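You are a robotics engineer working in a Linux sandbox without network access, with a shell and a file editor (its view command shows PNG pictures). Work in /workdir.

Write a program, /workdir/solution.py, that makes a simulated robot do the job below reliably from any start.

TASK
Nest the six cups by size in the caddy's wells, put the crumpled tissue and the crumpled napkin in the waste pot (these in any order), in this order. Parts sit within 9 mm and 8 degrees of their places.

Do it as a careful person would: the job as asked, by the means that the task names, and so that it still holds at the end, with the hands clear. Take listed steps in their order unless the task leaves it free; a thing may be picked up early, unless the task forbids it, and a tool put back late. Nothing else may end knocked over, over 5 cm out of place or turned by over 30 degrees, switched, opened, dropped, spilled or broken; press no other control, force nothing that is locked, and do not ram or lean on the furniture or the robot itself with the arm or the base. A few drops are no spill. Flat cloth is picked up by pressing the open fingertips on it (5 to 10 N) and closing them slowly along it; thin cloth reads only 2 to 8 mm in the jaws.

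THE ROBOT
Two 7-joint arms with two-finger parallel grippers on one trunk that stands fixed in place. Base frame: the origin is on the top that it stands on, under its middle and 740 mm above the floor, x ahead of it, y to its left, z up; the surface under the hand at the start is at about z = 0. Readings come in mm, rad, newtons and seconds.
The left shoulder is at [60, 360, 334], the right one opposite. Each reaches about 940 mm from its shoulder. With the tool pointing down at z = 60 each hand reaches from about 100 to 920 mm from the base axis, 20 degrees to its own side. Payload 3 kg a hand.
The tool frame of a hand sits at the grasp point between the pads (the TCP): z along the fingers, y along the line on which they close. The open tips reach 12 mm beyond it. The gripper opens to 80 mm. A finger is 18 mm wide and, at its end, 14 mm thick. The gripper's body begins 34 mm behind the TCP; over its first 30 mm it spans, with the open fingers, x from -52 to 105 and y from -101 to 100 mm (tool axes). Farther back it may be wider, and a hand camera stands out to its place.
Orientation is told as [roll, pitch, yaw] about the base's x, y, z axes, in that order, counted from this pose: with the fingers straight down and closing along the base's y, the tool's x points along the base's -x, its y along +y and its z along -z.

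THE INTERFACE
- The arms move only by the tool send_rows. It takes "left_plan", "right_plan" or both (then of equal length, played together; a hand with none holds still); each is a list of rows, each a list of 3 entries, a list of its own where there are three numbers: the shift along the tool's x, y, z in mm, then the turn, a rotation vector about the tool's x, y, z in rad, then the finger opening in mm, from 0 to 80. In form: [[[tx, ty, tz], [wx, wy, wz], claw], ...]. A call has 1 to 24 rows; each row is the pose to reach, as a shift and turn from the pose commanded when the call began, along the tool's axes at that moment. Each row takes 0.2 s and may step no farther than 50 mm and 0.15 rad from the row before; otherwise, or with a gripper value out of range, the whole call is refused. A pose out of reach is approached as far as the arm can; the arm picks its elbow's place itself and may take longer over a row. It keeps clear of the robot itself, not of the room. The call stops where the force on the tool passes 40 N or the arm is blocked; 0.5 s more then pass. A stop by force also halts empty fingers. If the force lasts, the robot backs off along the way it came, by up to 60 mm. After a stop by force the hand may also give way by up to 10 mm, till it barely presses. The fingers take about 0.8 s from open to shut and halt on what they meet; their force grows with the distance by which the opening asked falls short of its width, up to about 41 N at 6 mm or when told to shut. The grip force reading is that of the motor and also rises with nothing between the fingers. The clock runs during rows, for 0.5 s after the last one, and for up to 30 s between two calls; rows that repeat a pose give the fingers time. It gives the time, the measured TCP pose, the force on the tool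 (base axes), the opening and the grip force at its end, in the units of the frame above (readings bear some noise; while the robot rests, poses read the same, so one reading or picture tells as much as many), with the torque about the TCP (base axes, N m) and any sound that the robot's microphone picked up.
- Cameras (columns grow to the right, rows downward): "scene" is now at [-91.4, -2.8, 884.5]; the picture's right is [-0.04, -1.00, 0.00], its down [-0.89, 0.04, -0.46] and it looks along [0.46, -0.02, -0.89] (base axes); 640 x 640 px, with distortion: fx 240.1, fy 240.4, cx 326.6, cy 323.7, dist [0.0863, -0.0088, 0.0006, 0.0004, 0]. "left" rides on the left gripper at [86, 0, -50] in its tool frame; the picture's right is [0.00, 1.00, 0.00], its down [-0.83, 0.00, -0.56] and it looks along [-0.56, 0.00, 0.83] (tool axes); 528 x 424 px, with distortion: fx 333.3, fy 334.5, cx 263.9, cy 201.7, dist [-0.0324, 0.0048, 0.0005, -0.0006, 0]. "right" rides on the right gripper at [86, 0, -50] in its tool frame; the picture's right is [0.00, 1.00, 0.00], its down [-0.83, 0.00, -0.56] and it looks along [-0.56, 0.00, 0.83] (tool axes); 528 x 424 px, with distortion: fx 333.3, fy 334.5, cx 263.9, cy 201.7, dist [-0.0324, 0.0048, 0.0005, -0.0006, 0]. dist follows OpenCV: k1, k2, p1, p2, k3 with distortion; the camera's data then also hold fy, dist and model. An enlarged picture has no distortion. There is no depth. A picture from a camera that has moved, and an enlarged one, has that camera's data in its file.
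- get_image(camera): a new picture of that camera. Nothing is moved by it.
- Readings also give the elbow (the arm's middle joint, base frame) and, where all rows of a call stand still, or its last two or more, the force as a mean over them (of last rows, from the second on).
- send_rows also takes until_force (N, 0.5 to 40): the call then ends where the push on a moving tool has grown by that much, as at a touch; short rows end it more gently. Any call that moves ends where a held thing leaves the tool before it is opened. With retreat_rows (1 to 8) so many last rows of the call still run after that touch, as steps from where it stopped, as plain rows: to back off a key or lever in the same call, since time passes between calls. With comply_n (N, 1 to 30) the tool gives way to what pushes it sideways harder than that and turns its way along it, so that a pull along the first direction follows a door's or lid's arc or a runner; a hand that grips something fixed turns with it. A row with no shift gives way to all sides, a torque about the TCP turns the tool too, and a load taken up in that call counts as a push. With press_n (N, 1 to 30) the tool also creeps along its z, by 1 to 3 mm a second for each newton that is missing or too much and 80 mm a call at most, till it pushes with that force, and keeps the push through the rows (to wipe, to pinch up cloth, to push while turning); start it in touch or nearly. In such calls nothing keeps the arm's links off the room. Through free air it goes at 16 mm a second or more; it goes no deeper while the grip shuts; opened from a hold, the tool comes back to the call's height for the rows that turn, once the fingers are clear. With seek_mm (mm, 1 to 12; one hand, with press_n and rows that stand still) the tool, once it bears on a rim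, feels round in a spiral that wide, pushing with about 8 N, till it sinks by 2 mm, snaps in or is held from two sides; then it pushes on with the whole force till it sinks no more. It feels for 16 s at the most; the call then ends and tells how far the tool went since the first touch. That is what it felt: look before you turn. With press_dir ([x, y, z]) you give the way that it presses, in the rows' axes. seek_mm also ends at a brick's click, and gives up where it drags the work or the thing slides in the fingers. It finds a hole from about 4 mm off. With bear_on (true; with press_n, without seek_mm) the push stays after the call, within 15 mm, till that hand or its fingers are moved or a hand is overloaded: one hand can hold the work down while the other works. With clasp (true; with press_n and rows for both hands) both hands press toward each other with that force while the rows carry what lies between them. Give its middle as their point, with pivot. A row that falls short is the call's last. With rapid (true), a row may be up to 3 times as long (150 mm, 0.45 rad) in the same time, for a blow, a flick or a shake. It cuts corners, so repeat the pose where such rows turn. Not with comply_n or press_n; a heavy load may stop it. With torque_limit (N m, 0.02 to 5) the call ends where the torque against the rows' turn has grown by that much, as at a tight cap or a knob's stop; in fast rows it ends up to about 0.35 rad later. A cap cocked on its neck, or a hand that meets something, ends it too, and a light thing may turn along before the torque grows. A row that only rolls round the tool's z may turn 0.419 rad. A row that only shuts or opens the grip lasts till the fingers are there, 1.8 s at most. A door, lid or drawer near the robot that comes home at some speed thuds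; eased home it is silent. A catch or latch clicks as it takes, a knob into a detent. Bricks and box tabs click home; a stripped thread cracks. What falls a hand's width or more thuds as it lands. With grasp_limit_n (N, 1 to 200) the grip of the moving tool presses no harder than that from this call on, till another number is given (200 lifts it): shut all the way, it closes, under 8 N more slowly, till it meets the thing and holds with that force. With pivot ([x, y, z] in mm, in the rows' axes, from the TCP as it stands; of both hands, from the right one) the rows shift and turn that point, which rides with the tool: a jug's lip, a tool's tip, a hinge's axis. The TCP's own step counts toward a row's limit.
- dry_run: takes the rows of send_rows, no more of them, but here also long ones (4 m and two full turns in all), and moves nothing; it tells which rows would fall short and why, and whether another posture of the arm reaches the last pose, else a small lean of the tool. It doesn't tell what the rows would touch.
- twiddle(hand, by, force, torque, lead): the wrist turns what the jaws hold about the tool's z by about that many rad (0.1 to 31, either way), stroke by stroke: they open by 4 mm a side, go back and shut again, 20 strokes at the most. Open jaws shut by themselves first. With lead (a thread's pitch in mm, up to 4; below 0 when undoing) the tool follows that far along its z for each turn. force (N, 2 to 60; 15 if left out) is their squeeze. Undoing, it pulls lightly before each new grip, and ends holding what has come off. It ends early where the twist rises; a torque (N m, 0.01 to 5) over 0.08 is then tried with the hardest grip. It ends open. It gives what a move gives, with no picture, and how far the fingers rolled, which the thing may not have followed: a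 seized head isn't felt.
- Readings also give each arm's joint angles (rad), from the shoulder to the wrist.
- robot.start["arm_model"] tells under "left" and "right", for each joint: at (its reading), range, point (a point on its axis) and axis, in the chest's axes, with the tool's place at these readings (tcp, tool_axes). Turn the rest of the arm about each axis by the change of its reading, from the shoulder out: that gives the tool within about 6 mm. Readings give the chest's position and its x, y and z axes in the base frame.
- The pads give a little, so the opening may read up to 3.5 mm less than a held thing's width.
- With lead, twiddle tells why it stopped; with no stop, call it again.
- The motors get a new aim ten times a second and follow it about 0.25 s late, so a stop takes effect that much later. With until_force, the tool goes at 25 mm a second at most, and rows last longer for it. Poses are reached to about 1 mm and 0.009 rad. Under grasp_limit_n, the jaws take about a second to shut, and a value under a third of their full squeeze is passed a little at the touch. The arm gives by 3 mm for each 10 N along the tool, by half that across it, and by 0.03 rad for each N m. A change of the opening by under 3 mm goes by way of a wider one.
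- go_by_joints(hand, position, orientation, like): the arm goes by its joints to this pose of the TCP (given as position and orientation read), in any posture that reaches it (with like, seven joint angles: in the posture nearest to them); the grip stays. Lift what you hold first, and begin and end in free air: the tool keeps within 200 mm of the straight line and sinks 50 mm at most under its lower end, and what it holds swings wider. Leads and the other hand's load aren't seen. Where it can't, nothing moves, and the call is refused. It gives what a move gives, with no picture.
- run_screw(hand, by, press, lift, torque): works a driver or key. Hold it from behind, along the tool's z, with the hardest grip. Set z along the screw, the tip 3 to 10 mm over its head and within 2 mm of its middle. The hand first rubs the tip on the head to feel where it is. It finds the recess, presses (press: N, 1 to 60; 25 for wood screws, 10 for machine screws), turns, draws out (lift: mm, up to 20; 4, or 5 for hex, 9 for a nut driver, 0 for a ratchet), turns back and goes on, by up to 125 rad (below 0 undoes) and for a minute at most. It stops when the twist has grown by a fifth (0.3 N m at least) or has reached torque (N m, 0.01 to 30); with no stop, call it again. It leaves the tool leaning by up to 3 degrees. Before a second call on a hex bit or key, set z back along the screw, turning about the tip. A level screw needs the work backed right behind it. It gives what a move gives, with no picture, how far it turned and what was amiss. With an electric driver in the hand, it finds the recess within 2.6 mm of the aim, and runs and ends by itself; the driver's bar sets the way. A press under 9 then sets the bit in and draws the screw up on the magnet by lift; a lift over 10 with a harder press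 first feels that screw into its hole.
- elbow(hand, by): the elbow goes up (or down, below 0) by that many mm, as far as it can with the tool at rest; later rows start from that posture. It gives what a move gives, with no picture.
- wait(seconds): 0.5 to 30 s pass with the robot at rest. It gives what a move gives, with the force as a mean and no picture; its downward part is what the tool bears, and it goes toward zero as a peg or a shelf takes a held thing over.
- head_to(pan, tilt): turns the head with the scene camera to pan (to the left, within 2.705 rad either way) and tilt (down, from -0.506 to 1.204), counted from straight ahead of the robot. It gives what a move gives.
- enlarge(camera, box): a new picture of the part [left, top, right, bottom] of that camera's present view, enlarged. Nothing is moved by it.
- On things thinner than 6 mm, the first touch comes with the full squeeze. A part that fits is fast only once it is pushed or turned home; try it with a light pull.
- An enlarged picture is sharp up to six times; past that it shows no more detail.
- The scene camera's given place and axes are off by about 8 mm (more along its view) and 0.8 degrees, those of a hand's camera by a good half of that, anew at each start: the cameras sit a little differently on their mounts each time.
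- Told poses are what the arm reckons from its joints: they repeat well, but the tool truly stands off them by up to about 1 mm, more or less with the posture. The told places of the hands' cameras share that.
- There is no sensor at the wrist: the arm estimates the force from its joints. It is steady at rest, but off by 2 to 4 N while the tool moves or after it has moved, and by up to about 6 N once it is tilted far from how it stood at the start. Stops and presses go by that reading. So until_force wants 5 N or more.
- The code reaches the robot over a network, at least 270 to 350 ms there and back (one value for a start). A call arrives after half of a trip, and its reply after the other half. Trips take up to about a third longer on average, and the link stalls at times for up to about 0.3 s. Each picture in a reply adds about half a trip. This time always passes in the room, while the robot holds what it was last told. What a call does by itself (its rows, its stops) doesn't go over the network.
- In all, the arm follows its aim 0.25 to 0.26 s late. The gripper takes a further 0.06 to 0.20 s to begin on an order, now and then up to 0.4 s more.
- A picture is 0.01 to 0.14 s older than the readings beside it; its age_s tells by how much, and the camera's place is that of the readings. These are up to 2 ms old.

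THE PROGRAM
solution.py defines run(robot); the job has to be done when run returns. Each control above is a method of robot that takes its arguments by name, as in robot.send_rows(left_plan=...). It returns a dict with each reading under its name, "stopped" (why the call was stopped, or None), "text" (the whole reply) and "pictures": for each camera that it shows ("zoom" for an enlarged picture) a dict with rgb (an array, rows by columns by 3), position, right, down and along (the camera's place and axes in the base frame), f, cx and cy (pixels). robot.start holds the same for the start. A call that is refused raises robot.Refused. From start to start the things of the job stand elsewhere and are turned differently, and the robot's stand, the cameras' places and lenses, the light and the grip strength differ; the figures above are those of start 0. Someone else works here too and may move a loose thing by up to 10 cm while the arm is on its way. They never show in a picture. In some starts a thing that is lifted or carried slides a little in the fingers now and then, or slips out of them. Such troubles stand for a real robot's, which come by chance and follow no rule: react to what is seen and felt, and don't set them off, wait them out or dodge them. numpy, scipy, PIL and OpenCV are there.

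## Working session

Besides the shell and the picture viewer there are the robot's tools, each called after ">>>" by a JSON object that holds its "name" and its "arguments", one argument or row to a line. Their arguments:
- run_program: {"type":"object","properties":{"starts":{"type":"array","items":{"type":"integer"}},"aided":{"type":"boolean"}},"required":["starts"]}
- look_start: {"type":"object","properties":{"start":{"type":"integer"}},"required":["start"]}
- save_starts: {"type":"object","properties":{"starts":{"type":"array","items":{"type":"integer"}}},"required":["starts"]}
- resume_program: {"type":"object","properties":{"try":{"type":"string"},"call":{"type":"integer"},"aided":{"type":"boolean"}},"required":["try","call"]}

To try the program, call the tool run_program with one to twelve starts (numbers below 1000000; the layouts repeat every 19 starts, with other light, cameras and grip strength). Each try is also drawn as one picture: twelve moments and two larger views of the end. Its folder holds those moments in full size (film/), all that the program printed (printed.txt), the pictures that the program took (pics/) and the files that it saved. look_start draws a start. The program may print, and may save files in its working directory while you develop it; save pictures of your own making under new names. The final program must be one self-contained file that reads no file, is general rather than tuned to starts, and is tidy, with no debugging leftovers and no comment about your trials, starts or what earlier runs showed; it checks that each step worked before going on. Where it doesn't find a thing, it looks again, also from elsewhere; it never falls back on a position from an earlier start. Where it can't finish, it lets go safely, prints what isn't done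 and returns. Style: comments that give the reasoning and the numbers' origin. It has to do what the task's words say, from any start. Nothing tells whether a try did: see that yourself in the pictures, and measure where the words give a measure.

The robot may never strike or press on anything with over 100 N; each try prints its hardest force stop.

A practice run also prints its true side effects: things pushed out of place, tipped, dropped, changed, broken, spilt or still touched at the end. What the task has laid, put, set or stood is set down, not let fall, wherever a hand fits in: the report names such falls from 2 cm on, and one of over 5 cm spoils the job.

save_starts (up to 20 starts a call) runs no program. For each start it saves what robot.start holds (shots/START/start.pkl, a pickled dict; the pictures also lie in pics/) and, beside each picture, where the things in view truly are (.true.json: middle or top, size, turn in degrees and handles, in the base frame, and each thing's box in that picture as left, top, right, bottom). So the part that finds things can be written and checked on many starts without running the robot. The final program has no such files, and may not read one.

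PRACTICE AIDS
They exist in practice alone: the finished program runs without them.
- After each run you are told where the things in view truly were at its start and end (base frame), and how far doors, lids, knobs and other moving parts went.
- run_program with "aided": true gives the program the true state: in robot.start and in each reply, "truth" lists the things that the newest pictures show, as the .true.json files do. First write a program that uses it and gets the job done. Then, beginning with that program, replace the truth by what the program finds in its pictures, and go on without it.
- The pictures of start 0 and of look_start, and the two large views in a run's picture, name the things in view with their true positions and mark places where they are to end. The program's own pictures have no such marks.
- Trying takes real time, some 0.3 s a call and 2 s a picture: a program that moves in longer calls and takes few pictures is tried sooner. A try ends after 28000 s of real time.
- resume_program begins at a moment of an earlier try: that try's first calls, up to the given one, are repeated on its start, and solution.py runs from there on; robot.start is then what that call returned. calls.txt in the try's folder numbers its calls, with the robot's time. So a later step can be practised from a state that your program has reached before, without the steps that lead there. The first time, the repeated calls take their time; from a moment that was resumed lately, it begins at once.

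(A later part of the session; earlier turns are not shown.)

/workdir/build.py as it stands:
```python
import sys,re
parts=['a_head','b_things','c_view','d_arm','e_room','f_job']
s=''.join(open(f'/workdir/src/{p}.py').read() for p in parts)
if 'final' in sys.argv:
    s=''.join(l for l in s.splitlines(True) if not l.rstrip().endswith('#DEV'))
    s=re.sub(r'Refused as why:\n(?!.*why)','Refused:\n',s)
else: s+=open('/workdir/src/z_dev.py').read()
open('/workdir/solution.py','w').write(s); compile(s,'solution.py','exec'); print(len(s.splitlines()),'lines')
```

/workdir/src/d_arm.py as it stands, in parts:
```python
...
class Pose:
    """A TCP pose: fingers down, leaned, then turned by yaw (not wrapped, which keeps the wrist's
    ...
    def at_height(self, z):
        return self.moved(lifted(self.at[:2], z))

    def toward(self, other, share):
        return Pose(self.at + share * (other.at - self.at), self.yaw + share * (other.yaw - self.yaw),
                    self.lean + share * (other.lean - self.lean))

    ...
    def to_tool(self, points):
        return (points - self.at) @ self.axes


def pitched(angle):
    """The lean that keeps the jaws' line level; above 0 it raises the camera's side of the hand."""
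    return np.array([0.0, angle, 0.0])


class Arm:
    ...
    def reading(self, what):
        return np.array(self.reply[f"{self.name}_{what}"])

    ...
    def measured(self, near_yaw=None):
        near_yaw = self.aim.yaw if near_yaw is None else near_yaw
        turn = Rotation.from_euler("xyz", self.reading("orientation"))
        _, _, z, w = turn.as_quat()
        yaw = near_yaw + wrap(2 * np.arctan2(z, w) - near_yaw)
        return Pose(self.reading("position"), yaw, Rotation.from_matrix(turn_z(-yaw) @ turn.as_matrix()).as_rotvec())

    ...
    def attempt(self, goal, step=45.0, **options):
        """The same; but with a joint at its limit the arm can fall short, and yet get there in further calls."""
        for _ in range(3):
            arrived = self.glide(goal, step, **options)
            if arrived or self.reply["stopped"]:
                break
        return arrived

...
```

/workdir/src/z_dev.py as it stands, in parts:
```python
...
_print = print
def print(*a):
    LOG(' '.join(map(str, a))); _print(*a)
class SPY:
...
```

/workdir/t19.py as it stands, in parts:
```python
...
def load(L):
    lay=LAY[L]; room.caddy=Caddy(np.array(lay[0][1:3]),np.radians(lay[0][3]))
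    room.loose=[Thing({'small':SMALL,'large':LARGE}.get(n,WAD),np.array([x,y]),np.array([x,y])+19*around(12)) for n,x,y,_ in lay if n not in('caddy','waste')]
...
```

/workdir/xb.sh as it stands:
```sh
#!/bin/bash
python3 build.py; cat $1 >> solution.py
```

>>> {"name": "run_program", "arguments": {
  "starts": [106,110,113,119,200,201,202,203,204,205,206,207]
}}

```text
start 106: the program ran to its end; ended at 575 s after 286 calls; force stops 0; side effects: none; picture: runs/036_start106/film.png
truly, at the start (base frame, mm): cup caddy middle [293.0, 50.0, 35.0], turned -93.0 degrees; small used cup middle [151.0, -154.0, 34.0], turned 28.0 degrees; small used cup middle [477.0, 50.0, 34.0], turned 132.0 degrees; small used cup middle [495.0, -171.0, 34.0], turned 106.0 degrees; large used cup middle [355.0, 306.0, 78.0], turned -111.0 degrees; large used cup middle [579.0, 200.0, 78.0], turned -122.0 degrees; large used cup middle [384.0, -171.0, 78.0], turned 95.0 degrees; crumpled tissue middle [435.0, -354.0, 14.0], turned 149.0 degrees; waste pot top [289.0, -31.0, 14.0], turned -93.0 degrees; crumpled napkin middle [344.0, 429.0, 12.0], turned -90.0 degrees
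truly, at the end (base frame, mm): cup caddy middle [293.0, 50.0, 35.0], turned -93.0 degrees; small used cup middle [293.0, 48.0, 60.0], turned -3.0 degrees; small used cup middle [293.0, 48.0, 48.0], turned 134.0 degrees; small used cup middle [293.0, 48.0, 69.0], turned 105.0 degrees; large used cup middle [297.0, 129.0, 123.0], turned 160.0 degrees; large used cup middle [297.0, 129.0, 107.0], turned -121.0 degrees; large used cup middle [297.0, 129.0, 92.0], turned 99.0 degrees; crumpled tissue middle [289.0, -42.0, 28.0], turned 84.0 degrees; waste pot top [289.0, -31.0, 14.0], turned -93.0 degrees; crumpled napkin middle [300.0, -11.0, 30.0], turned 157.0 degrees
The job is done.

start 110: the program ran to its end; ended at 549 s after 290 calls; force stops 0; side effects: none; picture: runs/036_start110/film.png
truly, at the start (base frame, mm): cup caddy middle [201.0, 43.0, 35.0], turned 22.0 degrees; small used cup middle [189.0, -162.0, 34.0], turned -175.0 degrees; small used cup middle [531.0, 61.0, 34.0], turned 26.0 degrees; small used cup middle [425.0, -2.0, 34.0], turned -105.0 degrees; large used cup middle [292.0, 288.0, 78.0], turned -108.0 degrees; large used cup middle [511.0, 219.0, 78.0], turned -83.0 degrees; large used cup middle [465.0, -253.0, 78.0], turned 67.0 degrees; crumpled tissue middle [193.0, -263.0, 14.0], turned 140.0 degrees; waste pot top [276.0, 73.0, 14.0], turned 22.0 degrees; crumpled napkin middle [322.0, 447.0, 12.0], turned -49.0 degrees
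truly, at the end (base frame, mm): cup caddy middle [201.0, 43.0, 35.0], turned 22.0 degrees; small used cup middle [201.0, 43.0, 69.0], turned 140.0 degrees; small used cup middle [201.0, 43.0, 60.0], turned 32.0 degrees; small used cup middle [201.0, 43.0, 48.0], turned -104.0 degrees; large used cup middle [128.0, 14.0, 119.0], turned -42.0 degrees; large used cup middle [128.0, 14.0, 105.0], turned -50.0 degrees; large used cup middle [128.0, 14.0, 92.0], turned 76.0 degrees; crumpled tissue middle [276.0, 75.0, 51.0], turned 120.0 degrees; waste pot top [276.0, 73.0, 14.0], turned 22.0 degrees; crumpled napkin middle [275.0, 72.0, 26.0], turned 171.0 degrees
The job is done.

start 113: the program ran to its end; ended at 546 s after 279 calls; force stops 0; side effects: none; picture: runs/036_start113/film.png
truly, at the start (base frame, mm): cup caddy middle [338.0, -95.0, 35.0], turned -92.0 degrees; small used cup middle [212.0, -207.0, 34.0], turned 157.0 degrees; small used cup middle [475.0, -57.0, 34.0], turned 112.0 degrees; small used cup middle [496.0, -241.0, 34.0], turned 142.0 degrees; large used cup middle [317.0, 146.0, 78.0], turned -74.0 degrees; large used cup middle [631.0, -39.0, 78.0], turned 22.0 degrees; large used cup middle [481.0, -393.0, 78.0], turned -49.0 degrees; crumpled tissue middle [316.0, -350.0, 14.0], turned 171.0 degrees; waste pot top [336.0, -176.0, 14.0], turned -92.0 degrees; crumpled napkin middle [276.0, 315.0, 12.0], turned 140.0 degrees
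truly, at the end (base frame, mm): cup caddy middle [338.0, -95.0, 35.0], turned -92.0 degrees; small used cup middle [339.0, -95.0, 68.0], turned 159.0 degrees; small used cup middle [339.0, -95.0, 48.0], turned 111.0 degrees; small used cup middle [339.0, -95.0, 59.0], turned 141.0 degrees; large used cup middle [340.0, -16.0, 107.0], turned -64.0 degrees; large used cup middle [340.0, -16.0, 121.0], turned 7.0 degrees; large used cup middle [340.0, -16.0, 92.0], turned -49.0 degrees; crumpled tissue middle [330.0, -158.0, 31.0], turned 82.0 degrees; waste pot top [336.0, -176.0, 14.0], turned -92.0 degrees; crumpled napkin middle [336.0, -193.0, 26.0], turned 32.0 degrees
The job is done.

start 119: the program ran to its end; ended at 758 s after 406 calls; force stops 0; side effects: none; picture: runs/036_start119/film.png
truly, at the start (base frame, mm): cup caddy middle [186.0, -82.0, 35.0], turned -176.0 degrees; small used cup middle [110.0, -220.0, 34.0], turned 123.0 degrees; small used cup middle [388.0, -30.0, 34.0], turned -132.0 degrees; small used cup middle [459.0, -134.0, 34.0], turned 111.0 degrees; large used cup middle [294.0, 131.0, 78.0], turned -64.0 degrees; large used cup middle [484.0, 158.0, 78.0], turned 151.0 degrees; large used cup middle [353.0, -257.0, 78.0], turned 164.0 degrees; crumpled tissue middle [210.0, -266.0, 14.0], turned 164.0 degrees; waste pot top [105.0, -87.0, 14.0], turned -176.0 degrees; crumpled napkin middle [215.0, 268.0, 12.0], turned 54.0 degrees
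truly, at the end (base frame, mm): cup caddy middle [186.0, -83.0, 35.0], turned -176.0 degrees; small used cup middle [185.0, -82.0, 66.0], turned -121.0 degrees; small used cup middle [185.0, -82.0, 48.0], turned -139.0 degrees; small used cup middle [185.0, -82.0, 57.0], turned 113.0 degrees; large used cup middle [265.0, -77.0, 106.0], turned -65.0 degrees; large used cup middle [265.0, -77.0, 92.0], turned 150.0 degrees; large used cup middle [265.0, -77.0, 122.0], turned 165.0 degrees; crumpled tissue middle [108.0, -91.0, 28.0], turned -173.0 degrees; waste pot top [105.0, -88.0, 14.0], turned -176.0 degrees; crumpled napkin middle [125.0, -91.0, 48.0], turned 89.0 degrees
Setback: the small cup is no longer where it was.
Setback: there is no room round the paper wad.
The job is done.

start 200: the program ran to its end; ended at 565 s after 293 calls; force stops 0; side effects: none; picture: runs/036_start200/film.png
truly, at the start (base frame, mm): cup caddy middle [366.0, -40.0, 35.0], turned -87.0 degrees; small used cup middle [342.0, -314.0, 34.0], turned 10.0 degrees; small used cup middle [552.0, 0.0, 34.0], turned 81.0 degrees; small used cup middle [542.0, -96.0, 34.0], turned 168.0 degrees; large used cup middle [206.0, 187.0, 78.0], turned 51.0 degrees; large used cup middle [544.0, 175.0, 78.0], turned -158.0 degrees; large used cup middle [471.0, -281.0, 78.0], turned 58.0 degrees; crumpled tissue middle [210.0, -308.0, 14.0], turned -74.0 degrees; waste pot top [370.0, -121.0, 14.0], turned -87.0 degrees; crumpled napkin middle [405.0, 281.0, 12.0], turned -146.0 degrees
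truly, at the end (base frame, mm): cup caddy middle [366.0, -40.0, 35.0], turned -87.0 degrees; small used cup middle [368.0, -40.0, 67.0], turned 43.0 degrees; small used cup middle [368.0, -40.0, 48.0], turned 81.0 degrees; small used cup middle [368.0, -40.0, 57.0], turned 171.0 degrees; large used cup middle [362.0, 38.0, 120.0], turned 70.0 degrees; large used cup middle [362.0, 38.0, 92.0], turned -161.0 degrees; large used cup middle [362.0, 38.0, 105.0], turned 55.0 degrees; crumpled tissue middle [368.0, -104.0, 55.0], turned -35.0 degrees; waste pot top [370.0, -121.0, 14.0], turned -87.0 degrees; crumpled napkin middle [372.0, -123.0, 26.0], turned 101.0 degrees
Setback: the small cup is no longer where it was.
The job is done.

start 201: the program ran to its end; ended at 601 s after 300 calls; force stops 0; side effects: none; picture: runs/036_start201/film.png
truly, at the start (base frame, mm): cup caddy middle [293.0, 50.0, 35.0], turned -93.0 degrees; small used cup middle [151.0, -154.0, 34.0], turned 28.0 degrees; small used cup middle [477.0, 50.0, 34.0], turned 132.0 degrees; small used cup middle [495.0, -171.0, 34.0], turned 106.0 degrees; large used cup middle [355.0, 306.0, 78.0], turned -111.0 degrees; large used cup middle [579.0, 200.0, 78.0], turned -122.0 degrees; large used cup middle [384.0, -171.0, 78.0], turned 95.0 degrees; crumpled tissue middle [435.0, -354.0, 14.0], turned 149.0 degrees; waste pot top [289.0, -31.0, 14.0], turned -93.0 degrees; crumpled napkin middle [344.0, 429.0, 12.0], turned -90.0 degrees
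truly, at the end (base frame, mm): cup caddy middle [293.0, 50.0, 35.0], turned -93.0 degrees; small used cup middle [294.0, 48.0, 57.0], turned -40.0 degrees; small used cup middle [294.0, 48.0, 48.0], turned 122.0 degrees; small used cup middle [294.0, 48.0, 69.0], turned 93.0 degrees; large used cup middle [297.0, 129.0, 121.0], turned 159.0 degrees; large used cup middle [297.0, 129.0, 107.0], turned -165.0 degrees; large used cup middle [297.0, 129.0, 92.0], turned 98.0 degrees; crumpled tissue middle [289.0, -41.0, 28.0], turned 88.0 degrees; waste pot top [289.0, -31.0, 14.0], turned -93.0 degrees; crumpled napkin middle [293.0, -10.0, 31.0], turned 177.0 degrees
Setback: the large cup is no longer where it was.
The job is done.

start 202: the program ran to its end; ended at 1438 s after 774 calls; force stops 0; side effects: wad was dropped, not set down; picture: runs/036_start202/film.png
truly, at the start (base frame, mm): cup caddy middle [260.0, -37.0, 35.0], turned 42.0 degrees; small used cup middle [182.0, -237.0, 34.0], turned 68.0 degrees; small used cup middle [600.0, 14.0, 34.0], turned 149.0 degrees; small used cup middle [478.0, 11.0, 34.0], turned -113.0 degrees; large used cup middle [195.0, 250.0, 78.0], turned 151.0 degrees; large used cup middle [346.0, 179.0, 78.0], turned -163.0 degrees; large used cup middle [364.0, -316.0, 78.0], turned 149.0 degrees; crumpled tissue middle [232.0, -329.0, 14.0], turned -153.0 degrees; waste pot top [319.0, 18.0, 14.0], turned 42.0 degrees; crumpled napkin middle [426.0, 335.0, 12.0], turned -103.0 degrees
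truly, at the end (base frame, mm): cup caddy middle [334.0, -70.0, 35.0], turned 37.0 degrees; small used cup middle [334.0, -71.0, 70.0], turned 103.0 degrees; small used cup middle [334.0, -71.0, 59.0], turned 147.0 degrees; small used cup middle [334.0, -71.0, 48.0], turned -119.0 degrees; large used cup middle [271.0, -117.0, 122.0], turned -164.0 degrees; large used cup middle [271.0, -117.0, 92.0], turned 132.0 degrees; large used cup middle [271.0, -117.0, 106.0], turned 149.0 degrees; crumpled tissue middle [334.0, -67.0, 62.0], turned -126.0 degrees; waste pot top [398.0, -21.0, 14.0], turned 37.0 degrees; crumpled napkin middle [406.0, -16.0, 26.0], turned -140.0 degrees
Setback: the right arm stopped short (stopped in row 11 (right hand): the held thing left the tool; the commanded pose is now the measured one).
Setback: the paper wad is no longer where it was.
Setback: no further paper wad is to be seen.
Setback: no further paper wad is to be seen.
Setback: no further paper wad is to be seen.
Setback: no further paper wad is to be seen.
Setback: the paper wad is no longer where it was.
Not done: only 1 of the 2 paper wads are in the caddy.
The job could not be finished and checked.

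start 203: the program ran to its end; ended at 583 s after 302 calls; force stops 0; side effects: none; picture: runs/036_start203/film.png
truly, at the start (base frame, mm): cup caddy middle [269.0, 72.0, 35.0], turned -82.0 degrees; small used cup middle [296.0, -134.0, 34.0], turned -157.0 degrees; small used cup middle [582.0, 77.0, 34.0], turned -138.0 degrees; small used cup middle [467.0, -5.0, 34.0], turned -154.0 degrees; large used cup middle [217.0, 298.0, 78.0], turned -127.0 degrees; large used cup middle [517.0, 225.0, 78.0], turned 176.0 degrees; large used cup middle [506.0, -152.0, 78.0], turned -30.0 degrees; crumpled tissue middle [302.0, -294.0, 14.0], turned 112.0 degrees; waste pot top [280.0, -8.0, 14.0], turned -82.0 degrees; crumpled napkin middle [387.0, 411.0, 12.0], turned -141.0 degrees
truly, at the end (base frame, mm): cup caddy middle [269.0, 72.0, 35.0], turned -82.0 degrees; small used cup middle [269.0, 72.0, 70.0], turned -157.0 degrees; small used cup middle [269.0, 72.0, 48.0], turned -140.0 degrees; large used cup middle [258.0, 151.0, 120.0], turned -143.0 degrees; large used cup middle [258.0, 151.0, 105.0], turned 131.0 degrees; large used cup middle [258.0, 151.0, 92.0], turned -30.0 degrees; crumpled tissue middle [275.0, 15.0, 44.0], turned -167.0 degrees; waste pot top [280.0, -8.0, 14.0], turned -82.0 degrees; crumpled napkin middle [281.0, -10.0, 26.0], turned 104.0 degrees
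Setback: the small cup is no longer where it was.
The job is done.

start 204: the program ran to its end; ended at 661 s after 342 calls; force stops 0; side effects: none; picture: runs/036_start204/film.png
truly, at the start (base frame, mm): cup caddy middle [231.0, -133.0, 35.0], turned -36.0 degrees; small used cup middle [224.0, -341.0, 34.0], turned 109.0 degrees; small used cup middle [469.0, -69.0, 34.0], turned -145.0 degrees; small used cup middle [569.0, -144.0, 34.0], turned 97.0 degrees; large used cup middle [329.0, 111.0, 78.0], turned -176.0 degrees; large used cup middle [570.0, 113.0, 78.0], turned -99.0 degrees; large used cup middle [443.0, -308.0, 78.0], turned 109.0 degrees; crumpled tissue middle [437.0, -421.0, 14.0], turned 63.0 degrees; waste pot top [296.0, -181.0, 14.0], turned -36.0 degrees; crumpled napkin middle [356.0, 299.0, 12.0], turned -36.0 degrees
truly, at the end (base frame, mm): cup caddy middle [231.0, -133.0, 35.0], turned -36.0 degrees; small used cup middle [232.0, -132.0, 69.0], turned 30.0 degrees; large used cup middle [166.0, -87.0, 108.0], turned -178.0 degrees; large used cup middle [166.0, -87.0, 92.0], turned -102.0 degrees; large used cup middle [166.0, -87.0, 120.0], turned 110.0 degrees; crumpled tissue middle [276.0, -168.0, 34.0], turned -9.0 degrees; waste pot top [296.0, -181.0, 14.0], turned -36.0 degrees; crumpled napkin middle [303.0, -185.0, 26.0], turned 154.0 degrees
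The job is done.

start 205: the program ran to its end; ended at 638 s after 330 calls; force stops 0; side effects: none; picture: runs/036_start205/film.png
truly, at the start (base frame, mm): cup caddy middle [201.0, 43.0, 35.0], turned 22.0 degrees; small used cup middle [189.0, -162.0, 34.0], turned -175.0 degrees; small used cup middle [531.0, 61.0, 34.0], turned 26.0 degrees; small used cup middle [425.0, -2.0, 34.0], turned -105.0 degrees; large used cup middle [292.0, 288.0, 78.0], turned -108.0 degrees; large used cup middle [511.0, 219.0, 78.0], turned -83.0 degrees; large used cup middle [465.0, -253.0, 78.0], turned 67.0 degrees; crumpled tissue middle [193.0, -263.0, 14.0], turned 140.0 degrees; waste pot top [276.0, 73.0, 14.0], turned 22.0 degrees; crumpled napkin middle [322.0, 447.0, 12.0], turned -49.0 degrees
truly, at the end (base frame, mm): cup caddy middle [201.0, 43.0, 35.0], turned 22.0 degrees; small used cup middle [201.0, 41.0, 69.0], turned 143.0 degrees; small used cup middle [201.0, 41.0, 59.0], turned 35.0 degrees; small used cup middle [201.0, 41.0, 48.0], turned -102.0 degrees; large used cup middle [127.0, 13.0, 117.0], turned -39.0 degrees; large used cup middle [127.0, 13.0, 92.0], turned -57.0 degrees; large used cup middle [127.0, 13.0, 105.0], turned 69.0 degrees; crumpled tissue middle [287.0, 101.0, 34.0], turned 150.0 degrees; waste pot top [276.0, 73.0, 14.0], turned 22.0 degrees; crumpled napkin middle [275.0, 72.0, 26.0], turned 173.0 degrees
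Setback: the large cup doesn't go into its place.
The job is done.

start 206: the program ran to its end; ended at 648 s after 375 calls; force stops 0; side effects: none; picture: runs/036_start206/film.png
truly, at the start (base frame, mm): cup caddy middle [329.0, -171.0, 35.0], turned 27.0 degrees; small used cup middle [223.0, -368.0, 34.0], turned -145.0 degrees; small used cup middle [549.0, -47.0, 34.0], turned -104.0 degrees; small used cup middle [555.0, -155.0, 34.0], turned 136.0 degrees; large used cup middle [316.0, 115.0, 78.0], turned 143.0 degrees; large used cup middle [463.0, 85.0, 78.0], turned -92.0 degrees; large used cup middle [463.0, -360.0, 78.0], turned 18.0 degrees; crumpled tissue middle [342.0, -318.0, 14.0], turned 76.0 degrees; waste pot top [402.0, -135.0, 14.0], turned 27.0 degrees; crumpled napkin middle [278.0, 326.0, 12.0], turned 128.0 degrees
truly, at the end (base frame, mm): cup caddy middle [329.0, -172.0, 35.0], turned 27.0 degrees; small used cup middle [331.0, -171.0, 69.0], turned -148.0 degrees; small used cup middle [331.0, -171.0, 48.0], turned -100.0 degrees; small used cup middle [331.0, -171.0, 57.0], turned 134.0 degrees; large used cup middle [258.0, -207.0, 105.0], turned 143.0 degrees; large used cup middle [258.0, -207.0, 92.0], turned -91.0 degrees; large used cup middle [258.0, -207.0, 118.0], turned 18.0 degrees; crumpled tissue middle [386.0, -149.0, 30.0], turned 106.0 degrees; waste pot top [402.0, -135.0, 14.0], turned 27.0 degrees; crumpled napkin middle [414.0, -129.0, 26.0], turned -177.0 degrees
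Setback: the fingers don't get down into the small cup.
The job is done.

start 207: the program ran to its end; ended at 628 s after 340 calls; force stops 0; side effects: none; picture: runs/036_start207/film.png
truly, at the start (base frame, mm): cup caddy middle [250.0, -13.0, 35.0], turned -90.0 degrees; small used cup middle [264.0, -269.0, 34.0], turned -131.0 degrees; small used cup middle [389.0, 78.0, 34.0], turned 80.0 degrees; small used cup middle [426.0, -93.0, 34.0], turned -105.0 degrees; large used cup middle [143.0, 216.0, 78.0], turned -38.0 degrees; large used cup middle [280.0, 220.0, 78.0], turned -88.0 degrees; large used cup middle [390.0, -243.0, 78.0], turned 144.0 degrees; crumpled tissue middle [404.0, -361.0, 14.0], turned 156.0 degrees; waste pot top [250.0, -94.0, 14.0], turned -90.0 degrees; crumpled napkin middle [457.0, 344.0, 12.0], turned -39.0 degrees
truly, at the end (base frame, mm): cup caddy middle [250.0, -13.0, 35.0], turned -90.0 degrees; small used cup middle [249.0, -13.0, 66.0], turned 154.0 degrees; small used cup middle [249.0, -13.0, 48.0], turned 82.0 degrees; small used cup middle [249.0, -13.0, 57.0], turned -98.0 degrees; large used cup middle [251.0, 67.0, 121.0], turned -41.0 degrees; large used cup middle [251.0, 67.0, 92.0], turned -91.0 degrees; large used cup middle [251.0, 67.0, 105.0], turned 160.0 degrees; crumpled tissue middle [239.0, -72.0, 33.0], turned -45.0 degrees; waste pot top [250.0, -94.0, 14.0], turned -90.0 degrees; crumpled napkin middle [250.0, -99.0, 26.0], turned -133.0 degrees
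Setback: the large cup is no longer where it was.
The job is done.
```

```bash
cd /workdir; grep -n "" runs/036_start202/log.txt | grep -v "score\|contrast\|dry \|ring again\|hold slid\|mouth" | tail -n +40 | cut -c1-230 | head -90
```

```text
130: 360.9 #206 stack off [-1.2  1.7] rim over [  0.8 -12.2 -25.2]
132: 368.1 #210 survey caddy [334. -70.] 38 err None l[193 250] l[ 363 -316] p[424 333] p[ 230 -326]
133: 368.1 #211 plan right large cup at [ 363. -316.] cost 1.6 pick yaw 0.26 lean 0.30 room 69 place yaw 0.26 lean [0.  0.3] z 178 room 30 refusals 0 spot None
135: 375.9 #213 seen large cup [ 363.4 -315.3] err None
137: 380.3 #216 seen large cup [ 365.4 -315.2] err None
139: 390.3 #220 spread gap 54.0 bias 4.0
148: 408.5 #229 short right goal [ 270.9 -116.1  178.4] now [ 271.6 -116.2  181.1]: stopped in row 10 (right hand): the force on the tool changed by as much as was asked; the commanded pose now lies on the row's line, as far along
149: 408.5 #229 seated short 2.7 force [-1.6  1.4  2.4]
150: 412.3 #232 stack off [-1.1  2.5] rim over [ 15.8   2.8 -10.2]
152: 419.1 #236 survey caddy [334. -70.] 38 err None l[193 250] p[423 333] p[ 230 -327]
177: 425.2 #262 plan left large cup at [193. 250.] cost 7.1 pick yaw -0.79 lean 0.55 room 138 place yaw -0.00 lean [0.   0.55] z 151 room 44 refusals 0 spot [520.  80.]
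179: 438.6 #264 seen large cup [193.6 250.3] err None
181: 443.2 #267 seen large cup [193.8 249.7] err None
182: 453.3 #270 spread gap 52.7 bias None
184: 467.7 #277 short left goal [520.  80. 150.] now [519.9  79.7 155.5]: stopped in row 4 (left hand): the force on the tool changed by as much as was asked; the commanded pose now lies on the row's line, as far along as the tool
186: 476.8 #283 survey caddy [334. -70.] 38 err None l[511  81] p[423 333] p[ 230 -327]
187: 476.8 #284 plan left large cup at [511.  81.] cost 0.5 pick yaw -2.88 lean 0.00 room 96 place yaw -2.88 lean [0. 0.] z 191 room 41 refusals 0 spot None
189: 489.1 #287 seen large cup [511.   80.3] err None
191: 493.6 #290 seen large cup [510.8  80.7] err None
193: 499.4 #294 spread gap 54.8 bias -1.0
202: 518.2 #303 short left goal [ 269.4 -117.9  189.5] now [ 268.9 -118.6  197.3]: stopped in row 10 (left hand): the force on the tool changed by as much as was asked; the commanded pose now lies on the row's line, as far along a
203: 518.2 #303 seated short 7.8 force [-0.3 -0.9  0.9]
204: 521.0 #304 under load z 194.9 force [-2.5  3.1 31.7]
205: 522.0 #305 pressed z 194.8 to 5.3 force [ 0.4 -2.2  3.4]
206: 525.6 #308 stack off [-2.8  0.8] rim over [29.7 16.7  3.7]
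208: 535.0 #313 survey caddy [334. -70.] 38 err None p[424 332] p[ 230 -326]
209: 535.0 #314 plan left paper wad at [424. 332.] cost 7.5 pick yaw -2.36 lean 0.00 room 54 place yaw -2.48 lean [-0.  -0.1] z 48 room 10 refusals 0 spot None
210: 546.3 #317 seen paper wad [425.  334.5] err None
211: 546.3 #318 plan left paper wad at [425. 334.] cost 8.7 pick yaw -1.83 lean 0.00 room 54 place yaw -2.48 lean [-0.  -0.1] z 48 room 10 refusals 0 spot None
212: 552.4 #321 seen paper wad [424.5 332.5] err None
213: 559.0 #324 wad gap 33.2
215: 565.1 #328 plan left paper wad at [424. 332.] cost 6.2 pick yaw -2.48 lean -0.10 room 127 place yaw -2.49 lean [-0.  -0.1] z 48 room 10 refusals 0 spot None
216: 570.2 #332 pot edge 18 points, [1.14 1.87]
217: 575.1 #334 pot gap 33.2 z 48.1 short 0.2
218: 582.1 #339 pot change [2420, 1366, 884, 445]
220: 595.0 #345 survey caddy [334. -70.] 38 err None p[ 231 -326]
222: 595.0 #347 plan right paper wad at [ 231. -326.] cost 17.0 pick yaw -0.26 lean 0.60 room 26 place yaw 0.66 lean [0.  0.3] z 57 room 10 refusals 1 spot None
223: 602.6 #349 seen paper wad [ 232.5 -329. ] err None
225: 602.6 #351 plan right paper wad at [ 232. -329.] cost 14.5 pick yaw -0.26 lean 0.60 room 26 place yaw 0.66 lean [0.  0.3] z 57 room 10 refusals 1 spot None
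226: 608.1 #354 seen paper wad [ 234. -328.] err None
227: 614.1 #357 wad gap 40.8
228: 620.0 #359 STOP send_rows stopped in row 11 (right hand): the held thing left the tool; the commanded pose is now the measured one
229: 620.0 #359 TEXT time_s: 620.0 left_position: [531.2, 650.1, 533.8] left_orientation: [0.0, -0.005, 0.826] left_force: [-0.8, -0.9, 0.5] left_moment: [0.21, -0.08, -0.05] left_finger_gap: 0.0 left_finger_force: 0.1 left_joint 
230: 620.0 #359 short right goal [391.7 -25.2 250. ] now [363.3 -74.4 250.2]: stopped in row 11 (right hand): the held thing left the tool; the commanded pose is now the measured one
231: 620.0 #359 carry setback: the right arm stopped short (stopped in row 11 (right hand): the held thing left the tool; the commanded pose is now the measured one)
233: 620.0 #361 plan right paper wad at [ 234. -328.] cost 10.5 pick yaw 0.50 lean 0.35 room 103 place yaw -0.26 lean [0.  0.6] z 21 room 26 refusals 1 spot [ 234. -328.]
234: 624.1 #362 Setback: the right arm stopped short (stopped in row 11 (right hand): the held thing left the tool; the commanded pose is now the measured one).
236: 638.1 #369 searching
237: 642.7 #372 searching
238: 647.5 #375 searching
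239: 652.3 #378 searching
240: 658.5 #381 searching
241: 669.7 #386 searching
242: 674.5 #389 searching
243: 679.2 #392 searching
244: 687.5 #394 survey caddy [334. -70.] 38 err None p[ 290 -408]
245: 687.5 #395 plan right paper wad at [ 290. -408.] cost 8.7 pick yaw -0.52 lean 0.45 room 37 place yaw 0.66 lean [0.  0.3] z 57 room 10 refusals 0 spot None
246: 691.5 #397 wad core 0.00
247: 691.5 #397 Setback: the paper wad is no longer where it was.
249: 706.2 #404 searching
250: 710.6 #407 searching
251: 715.3 #410 searching
252: 720.1 #413 searching
253: 726.0 #416 searching
254: 737.2 #421 searching
255: 741.9 #424 searching
256: 746.6 #427 searching
257: 751.6 #430 searching
258: 757.8 #433 searching
259: 771.7 #438 searching
260: 776.3 #441 searching
261: 780.8 #444 searching
262: 785.6 #447 searching
263: 791.7 #450 searching
264: 804.4 #455 searching
268: 809.9 #461 searching
269: 814.5 #464 searching
270: 819.5 #467 searching
271: 825.6 #470 searching
272: 834.4 #472 survey caddy [334. -70.] 38 err None
273: 834.4 #472 Setback: no further paper wad is to be seen.
275: 842.1 #477 stack off [0.4 0. ] rim over [24.1 15.1  6.1]
276: 842.1 #477 recount small cup 3
277: 854.1 #482 stack off [-2.1  0.8] rim over [31. 18.  5.]
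278: 854.1 #482 recount large cup 3
280: 870.1 #489 searching
281: 874.6 #492 searching
282: 879.1 #495 searching
283: 883.9 #498 searching
284: 890.1 #501 searching
```

```bash
cd /workdir; grep -B22 -A22 "doesn't go into" runs/036_start205/log.txt | grep -v "score\|contrast\|dry "| cut -c1-230 | head -50; echo; grep -B8 -A14 "don't get down" runs/036_start206/log.txt | grep -v "score\|contrast\|dry "| cut -c1-230;  echo; grep -B12 -A44 "no room round" runs/036_start119/log.txt | grep -v "score\|contrast"| cut -c1-200
```

```text
 234.1 #118 short left goal [201.8  42.9  96.8] now [202.   42.4 103.4]: stopped in row 6 (left hand): the force on the tool changed by as much as was asked; the commanded pose now lies on the row's line, as far along as the tool 
 234.1 #118 seated short 6.6 force [-0.8  1.5  2.2]
 237.6 #121 stack off [ 0.3 -1.5] rim over [19.3 10.3  1.3]
 249.0 #127 survey caddy [202.  43.] 22 err None l[512 220] l[293 289] l[ 466 -252] p[322 446] p[ 192 -262]
 249.0 #128 plan right large cup at [ 466. -252.] cost 1.5 pick yaw 0.79 lean 0.30 room 138 place yaw 0.79 lean [0.  0.3] z 165 room 86 refusals 0 spot None
 257.0 #130 ring again ((0.88), (44.6)) of 1.00
 257.0 #130 seen large cup [ 465.5 -251.8] err None
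 261.4 #133 ring again ((0.49), (44.6)) of 0.64
 261.4 #133 seen large cup [ 465.9 -251.5] err None
 271.5 #137 spread gap 53.3 bias 2.5
 273.6 #139 hold slid 0.0 gap 53.6
 280.5 #142 hold slid 0.5 gap 54.0
 280.5 #142 mouth (([128.2,  15.1]), ([-0.1,  1.4]), (0.0), (0.56))
 283.2 #144 hold slid -0.5 gap 54.0
 283.2 #144 mouth (([128.5,  14.9]), ([ 0.2, -0.2]), (0.25), (0.41))
 286.6 #146 short right goal [128.2  15.1 165.8] now [128.2  15.1 199.8]: stopped in row 3 (right hand): the force on the tool changed by as much as was asked; the commanded pose now lies on the row's line, as far along as the too
 286.6 #146 seated short 34.0 force [-0.8  2.3  0.3]
 286.6 #146 carry setback: the large cup doesn't go into its place
 288.8 #148 plan right large cup at [ 466. -251.] cost 0.9 pick yaw 0.79 lean 0.30 room 254 place yaw 0.79 lean [0.  0.3] z 151 room 137 refusals 0 spot [ 465.9   -251.475]
 298.9 #152 short right goal [ 465.9 -251.5  150. ] now [ 465.1 -251.3  153.7]: stopped in row 4 (right hand): the force on the tool changed by as much as was asked; the commanded pose now lies on the row's line, as far along as t
 300.1 #153 Setback: the large cup doesn't go into its place.
 317.1 #161 stack off [ 0.5 -1. ] rim over [21.3 12.3  3.3]
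 317.1 #161 recount small cup 3
 319.7 #164 recount large cup 0
 330.4 #170 survey caddy [202.  43.] 22 err None l[512 220] l[293 289] l[ 461 -254] p[323 446] p[ 192 -262]
 330.4 #171 plan left large cup at [512. 220.] cost 1.6 pick yaw -1.31 lean 0.30 room 93 place yaw -0.79 lean [0.  0.3] z 165 room 86 refusals 0 spot None
 340.3 #173 ring again ((1.0), (44.6)) of 1.00
 340.3 #173 seen large cup [511.3 219.3] err None
 344.8 #176 ring again ((0.68), (44.6)) of 0.64
 344.8 #176 seen large cup [511.  219.4] err None
 354.8 #180 spread gap 54.0 bias 1.0
 357.0 #182 hold slid -2.0 gap 54.0
 363.8 #185 hold slid -4.0 gap 54.0
 363.8 #185 mouth (([129. ,  13.9]), ([0.6, 0.1]), (0.0), (0.56))
 366.6 #187 hold slid 2.5 gap 54.0
 366.6 #187 mouth (([128.7,  13.4]), ([-0.2, -0.5]), (0.25), (0.4))
 371.2 #189 short left goal [129.   13.9 163.4] now [128.9  13.5 166.2]: stopped in row 5 (left hand): the force on the tool changed by as much as was asked; the commanded pose now lies on the row's line, as far along as the tool 

 202.1 #126 plan right small cup at [ 224. -368.] cost 8.6 pick yaw -0.00 lean 0.55 room 34 place yaw 0.00 lean [0.   0.55] z 66 room 33 refusals 0 spot [520. -80.]
 214.1 #128 ring again ((0.81), (28.8)) of 1.00
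 214.1 #128 seen small cup [ 222.9 -367.6] err None
 218.5 #131 ring again ((0.43), (29.4)) of 0.46
 218.5 #131 seen small cup [ 223.7 -367.3] err None
 221.2 #133 short right goal [ 223.7 -367.3   66. ] now [ 223.8 -367.3  100.3]: None
 222.2 #134 short right goal [ 223.7 -367.3   66. ] now [ 223.7 -366.9   99.5]: None
 223.2 #135 short right goal [ 223.7 -367.3   66. ] now [ 223.7 -366.9   99.5]: None
 224.2 #136 Setback: the fingers don't get down into the small cup.
 225.8 #137 short right goal [ 223.7 -366.9  250. ] now [ 223.4 -368.2  152.7]: None
 226.8 #138 short right goal [ 223.7 -366.9  250. ] now [ 223.5 -368.1  152.6]: None
 227.8 #139 short right goal [ 223.7 -366.9  250. ] now [ 223.5 -368.   152.6]: None
 235.2 #143 survey caddy [ 330. -172.] 27 err None l[314 114] l[461  85] l[ 464 -359] s[ 224 -367] p[ 342 -318] p[276 322]

 642.7 #335 dry left of 6: left hand would fall short: row 5 (row 5: the arm would meet the robot's body; short by 139.0 mm and 0.541 rad; another posture of the arm reaches the last pose)
 642.7 #336 dry left of 6: left hand would fall short: row 4, 5, 6 (row 4: the arm would meet the robot's body; short by 37.0 mm and 0.157 rad; another posture of the arm reaches the last pose)
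 642.7 #337 dry left of 6: left hand would fall short: row 5, 6 (row 5: the arm would meet the robot's body; short by 149.0 mm and 0.611 rad; no clear posture reaches the last pose from here; it does 
 642.7 #338 dry left of 6: left hand would fall short: row 4, 6 (row 4: the arm would meet the robot's body; short by 27.0 mm and 0.122 rad; another posture of the arm reaches the last pose)
 642.7 #339 dry left of 6: left hand would fall short: row 5 (row 5: the arm would meet the robot's body; short by 167.0 mm and 0.646 rad; another posture of the arm reaches the last pose)
 642.7 #340 dry left of 6: left hand would fall short: row 5, 6 (row 5: the arm would meet the robot's body; short by 136.0 mm and 0.559 rad; another posture of the arm reaches the last pose)
 642.7 #341 dry left of 6: left hand would fall short: row 5 (row 5: the arm would meet the robot's body; short by 161.0 mm and 0.628 rad; another posture of the arm reaches the last pose)
 642.7 #342 dry left of 6: left hand would fall short: row 5, 6 (row 5: the arm would meet the robot's body; short by 149.0 mm and 0.628 rad; another posture of the arm reaches the last pose)
 642.7 #343 dry left of 6: left hand would fall short: row 4, 5, 6 (row 4: the arm would meet the robot's body; short by 37.0 mm and 0.157 rad; another posture of the arm reaches the last pose)
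 642.7 #344 dry left of 6: left hand would fall short: row 4, 6 (row 4: the arm would meet the robot's body; short by 37.0 mm and 0.175 rad; another posture of the arm reaches the last pose)
 642.7 #345 dry left of 6: left hand would fall short: row 5 (row 5: the arm would meet the robot's body; short by 173.0 mm and 0.663 rad; another posture of the arm reaches the last pose)
 642.7 #346 dry left of 6: left hand would fall short: row 5, 6 (row 5: the arm would meet the robot's body; short by 167.0 mm and 0.681 rad; no clear posture reaches the last pose from here; it does 
 642.7 #346 Setback: there is no room round the paper wad.
 661.0 #351 survey caddy [185. -83.] -176 err None p[214 266]
 667.7 #353 dry right of 11: right hand would fall short: row 5, 6, 7, 8, 9, 10, 11 (row 5: the arm would meet the other arm; short by 49.0 mm and 0.035 rad; another posture of the arm reaches the las
 672.5 #355 dry left of 8: left hand would fall short: row 5, 7 (row 5: the arm would meet the robot's body; short by 57.0 mm and 0.0 rad; another posture of the arm reaches the last pose)
 672.5 #356 dry left of 8: left hand would fall short: row 7 (row 7: the arm would meet the robot's body; short by 164.0 mm and 0.628 rad; another posture of the arm reaches the last pose)
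 672.5 #357 dry right of 11: right hand would fall short: row 5, 6, 7, 8, 9, 10, 11 (row 5: the arm would meet the other arm; short by 61.0 mm and 0.087 rad; another posture of the arm reaches the las
 672.5 #358 dry left of 8: left hand would fall short: row 6, 8 (row 6: the arm would meet the robot's body; short by 27.0 mm and 0.122 rad; another posture of the arm reaches the last pose)
 672.5 #359 dry right of 11: right hand would fall short: row 5, 6, 7, 8, 9, 10, 11 (row 5: the arm would meet the other arm; short by 47.0 mm and 0.035 rad; another posture of the arm reaches the las
 672.5 #360 dry left of 8: left hand would fall short: row 7 (row 7: the arm would meet the robot's body; short by 172.0 mm and 0.646 rad; another posture of the arm reaches the last pose)
 672.5 #361 dry left of 8: left hand would fall short: row 7, 8 (row 7: the arm would meet the robot's body; short by 162.0 mm and 0.628 rad; no clear posture reaches the last pose from here; it does 
 672.5 #362 plan right paper wad at [214. 266.] cost 28.7 pick yaw 2.62 lean -0.45 room 14 place yaw 3.21 lean [0.  0.3] z 57 room 10 refusals 8 spot None
 686.0 #366 seen paper wad [213.5 266.5] err None
 686.0 #367 dry right of 9: right hand would fall short: row 2, 3, 4, 5, 6, 7, 9 (row 2: the arm would meet the other arm; short by 32.0 mm and 0.855 rad; another posture of the arm reaches the last p
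 686.0 #368 dry right of 9: right hand would fall short: row 2, 3, 4, 5, 6, 7, 9 (row 2: the arm would meet the other arm; short by 32.0 mm and 0.838 rad; another posture of the arm reaches the last p
 686.0 #369 dry right of 9: right hand would fall short: row 2, 3, 4, 5, 6, 7, 9 (row 2: the arm would meet the other arm; short by 31.0 mm and 0.75 rad; another posture of the arm reaches the last po
 686.0 #370 plan right paper wad at [214. 266.] cost 29.0 pick yaw 2.62 lean -0.45 room 14 place yaw 3.21 lean [0.  0.3] z 57 room 10 refusals 3 spot None
 693.6 #373 wad core 1.00
 693.6 #373 seen paper wad [213.5 266.5] err None
 699.6 #376 wad gap 38.0
 708.5 #381 plan right paper wad at [214. 266.] cost 13.0 pick yaw 3.21 lean 0.30 room 129 place yaw 3.21 lean [0.  0.3] z 57 room 10 refusals 0 spot None
 713.0 #385 pot edge 12 points, [1.66 2.19]
 717.9 #387 short right goal [114.8 -88.8  57. ] now [115.6 -88.4  63.8]: stopped in row 5 (right hand): the force on the tool changed by as much as was asked; the commanded pose now lies on the row's
 717.9 #387 pot gap 37.7 z 63.8 short 6.8
 725.0 #392 pot change [3855, 2785, 2207, 1549]
 747.6 #401 stack off [0.2 2.1] rim over [20. 11.  2.]
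 747.6 #401 recount small cup 3
 750.5 #404 stack off [1.5 1.2] rim over [30.8 17.8  4.8]
 750.5 #404 recount large cup 3
 757.9 #406 The job is done.
```

```bash
cd /workdir; grep "TEXT" runs/036_start202/log.txt | cut -c1-100; sed -n 350,364p runs/036_start202/calls.txt; cat show.py | head -30; python3 - <<'E'
import numpy as np
np.set_printoptions(linewidth=220,suppress=True,precision=2)
A=np.load('runs/036_start206/swing.npy')
for r in A[(A[:,0]>=126)&(A[:,0]<=141)|(A[:,0]>=168)&(A[:,0]<=180)]: print(int(r[0]),r[2:5].round(),r[5:7],r[7].round(),r[8].round(2),r[9:16],r[16:].round())
E
python3 show.py 036_start202 3 349 354 368 476 2>&1 | tail -3
```

```text
 620.0 #359 TEXT time_s: 620.0 left_position: [531.2, 650.1, 533.8] left_orientation: [0.0, -0.005, 
350 603.8 s dry_run
351 604.2 s dry_run
352 605.2 s send_rows
353 608.1 s send_rows
354 608.4 s get_image
355 609.6 s send_rows
356 611.7 s send_rows
357 614.1 s send_rows
358 617.0 s send_rows
359 620.0 s send_rows
360 620.5 s dry_run
361 620.9 s dry_run
362 624.1 s send_rows
363 627.6 s send_rows
364 629.8 s go_by_joints
"""python3 show.py RUN COLS n n n … : pictures by the log's call numbers"""
import sys,pickle,glob,json,numpy as np,mont
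def files(run):
    P=pickle.load(open(run+'/pics.pkl','rb')); F=[f for f in sorted(glob.glob(run+'/pics/*.json'),key=lambda f:int(f.split('/')[-1].split('_')[0])) if '/000_' not in f and 'true' not in f]
    out={}; j=0
    for p in P:
        while j<len(F):
            d=json.load(open(F[j])); j+=1
            if np.allclose(d['position'],p['position'],atol=.2) and abs(d['cx']-p['cx'])<.2: p['file']=F[j-1].replace('.json','.png'); out[p['n']]=p; break
    return out
if __name__=='__main__':
    run=glob.glob('runs/'+sys.argv[1])[0]; P=files(run)
    fs=[P[max(k for k in P if k<=int(n))]['file'] for n in sys.argv[3:]]; print(fs); mont.mont(fs,cols=int(sys.argv[2]),w=528)
127 [ 223. -369.  249.] [-0.    0.55] 240.0 -0.12 [ 0.11 -0.81 -0.15  2.95 -0.1   1.55  0.07] [-110. -392.  611.]
129 [ 223. -368.  249.] [-0.    0.55] 240.0 -0.11 [ 0.12 -0.81 -0.15  2.95 -0.09  1.55  0.07] [-110. -392.  611.]
130 [ 223. -368.  107.] [-0.    0.55] 197.0 -0.58 [ 0.97 -0.71 -1.33  3.03 -0.79  1.18  0.56] [  17. -563.  586.]
132 [ 224. -367.  107.] [-0.    0.55] 198.0 -0.58 [ 0.97 -0.71 -1.33  3.03 -0.79  1.18  0.56] [  19. -563.  587.]
133 [ 224. -367.  100.] [-0.    0.55] 197.0 -0.56 [ 1.   -0.66 -1.36  3.03 -0.78  1.12  0.55] [  31. -554.  595.]
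134 [ 224. -367.  100.] [-0.    0.55] 197.0 -0.57 [ 1.   -0.65 -1.36  3.03 -0.79  1.12  0.55] [  32. -553.  596.]
135 [ 224. -367.  100.] [-0.    0.55] 197.0 -0.57 [ 1.   -0.65 -1.36  3.03 -0.79  1.12  0.55] [  32. -553.  596.]
136 [ 224. -367.  100.] [-0.    0.55] 197.0 -0.57 [ 1.   -0.65 -1.36  3.03 -0.79  1.12  0.55] [  32. -553.  596.]
137 [ 223. -368.  153.] [0.   0.55] 201.0 -0.59 [ 0.83 -0.88 -1.12  3.02 -0.7   1.39  0.55] [ -35. -573.  563.]
138 [ 224. -368.  153.] [0.   0.55] 201.0 -0.58 [ 0.83 -0.88 -1.12  3.02 -0.7   1.39  0.55] [ -35. -573.  563.]
139 [ 224. -368.  153.] [0.   0.55] 201.0 -0.58 [ 0.83 -0.88 -1.12  3.02 -0.7   1.39  0.55] [ -35. -573.  563.]
140 [ 531. -649.  475.] [-0.55  0.  ] 581.0 -0.37 [ 1.14 -0.53 -1.36  1.71 -0.52  1.56  0.37] [  72. -526.  615.]
170 [ 224. -365.  252.] [-0.    0.55] 242.0 0.03 [-0.08 -0.81  0.06  2.95  0.02  1.55 -0.05] [-110. -341.  613.]
172 [ 223. -366.  251.] [-0.01  0.55] 241.0 0.03 [-0.08 -0.81  0.06  2.95  0.02  1.55 -0.06] [-111. -341.  612.]
173 [ 222. -366.  108.] [0.   0.55] 196.0 0.59 [-1.03 -0.74  1.36  3.03  0.79  1.19 -0.61] [  25. -148.  580.]
175 [ 224. -366.  108.] [0.   0.55] 197.0 0.59 [-1.03 -0.73  1.36  3.03  0.79  1.18 -0.61] [  27. -148.  580.]
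176 [ 224. -367.   66.] [0.   0.55] 202.0 0.59 [-1.29 -0.58  1.65  3.01  0.86  0.97 -0.62] [  90. -165.  594.]
177 [ 224. -368.   68.] [0.   0.55] 202.0 0.59 [-1.28 -0.59  1.64  3.01  0.86  0.97 -0.62] [  87. -165.  594.]
178 [ 225. -367.   82.] [0.   0.55] 200.0 0.58 [-1.18 -0.62  1.51  3.02  0.83  1.04 -0.61] [  66. -161.  593.]
180 [ 224. -367.  250.] [0.   0.55] 240.0 0.6 [-0.84 -1.12  0.86  2.92  0.46  1.71 -0.64] [ -67. -123.  520.]
['runs/036_start202/pics/395_right.png', 'runs/036_start202/pics/400_right.png', 'runs/036_start202/pics/413_zoom.png', 'runs/036_start202/pics/526_zoom.png']
```

View /workdir/runs/036_start202/film.png

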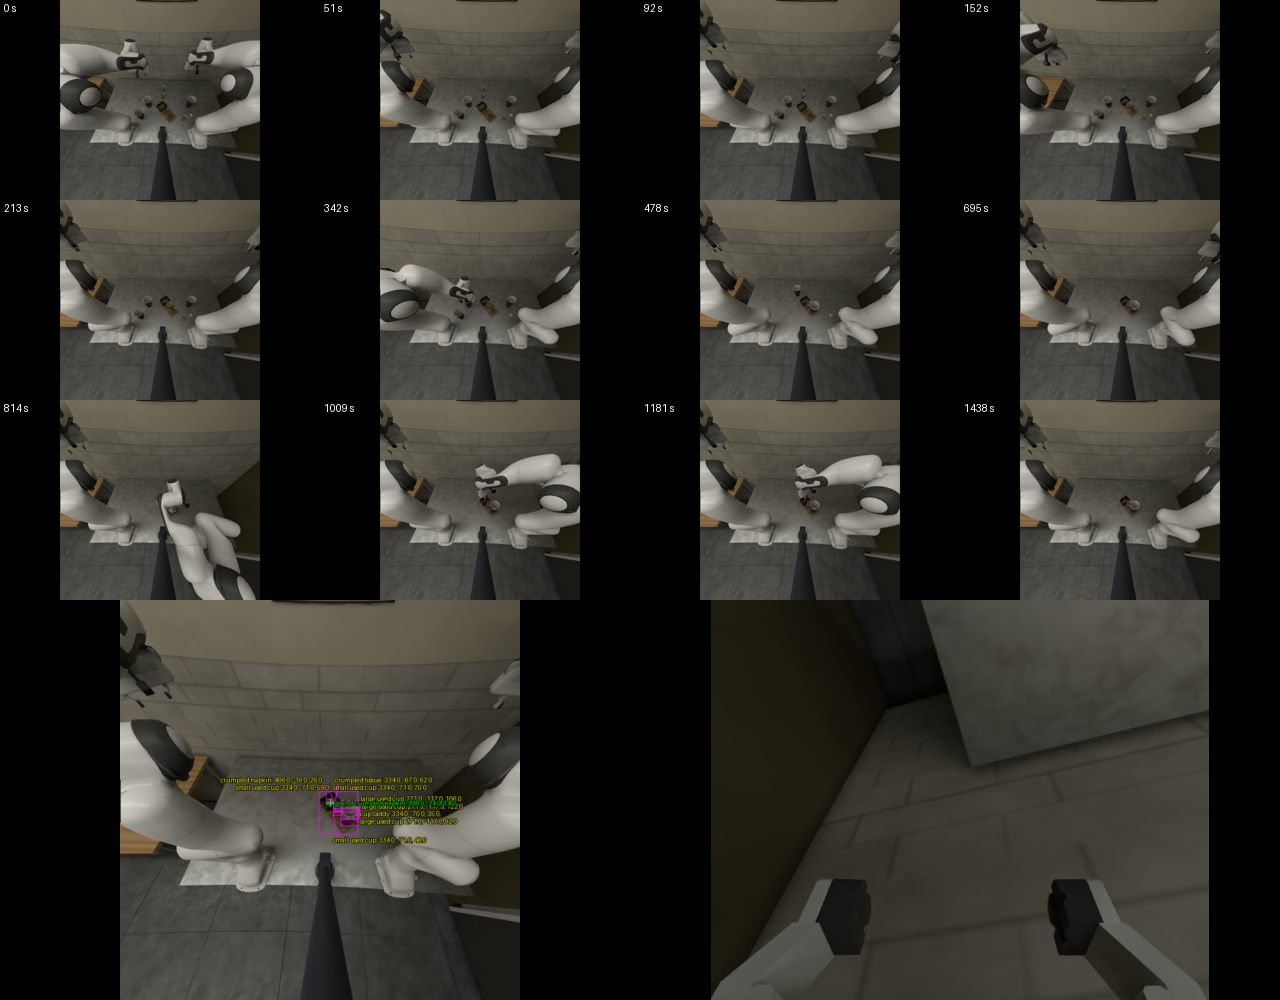

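```bash
cd /workdir; cat > x6.py <<'E'


def run(robot):
    robot = SPY(robot)
    arm = Arm(robot, "right"); arm.opening = 0.0
    def tell(tag):
        t = [(o['centre']) for o in (robot.get_image(camera="right").get('truth') or []) if 'tissue' in o['name']]
        _print(tag, arm.reply['time_s'], arm.reading("position"), 'gap', arm.gap, arm.reading("finger_force"), arm.reply['stopped'] if 'stopped' in arm.reply else '', t and arm.measured().to_tool(np.array(t[0])).round(1))
    tell('grip')
    arm.attempt(arm.aim.at_height(60), step=30.0); tell('60')
    arm.attempt(arm.aim.at_height(250), step=30.0); tell('250')
    goal = Pose(np.array([391.7, -25.2, 250.]), 0.66, pitched(0.3)); start = arm.aim
    for s in (.25, .5, .75, 1):
        arm.attempt(start.toward(goal, s), step=35.0); tell(s)
    for s in (.5, 0, 1):
        arm.attempt(start.toward(goal, s), step=35.0); tell(s)
E
./xb.sh x6.py
```

```text
1468 lines
```

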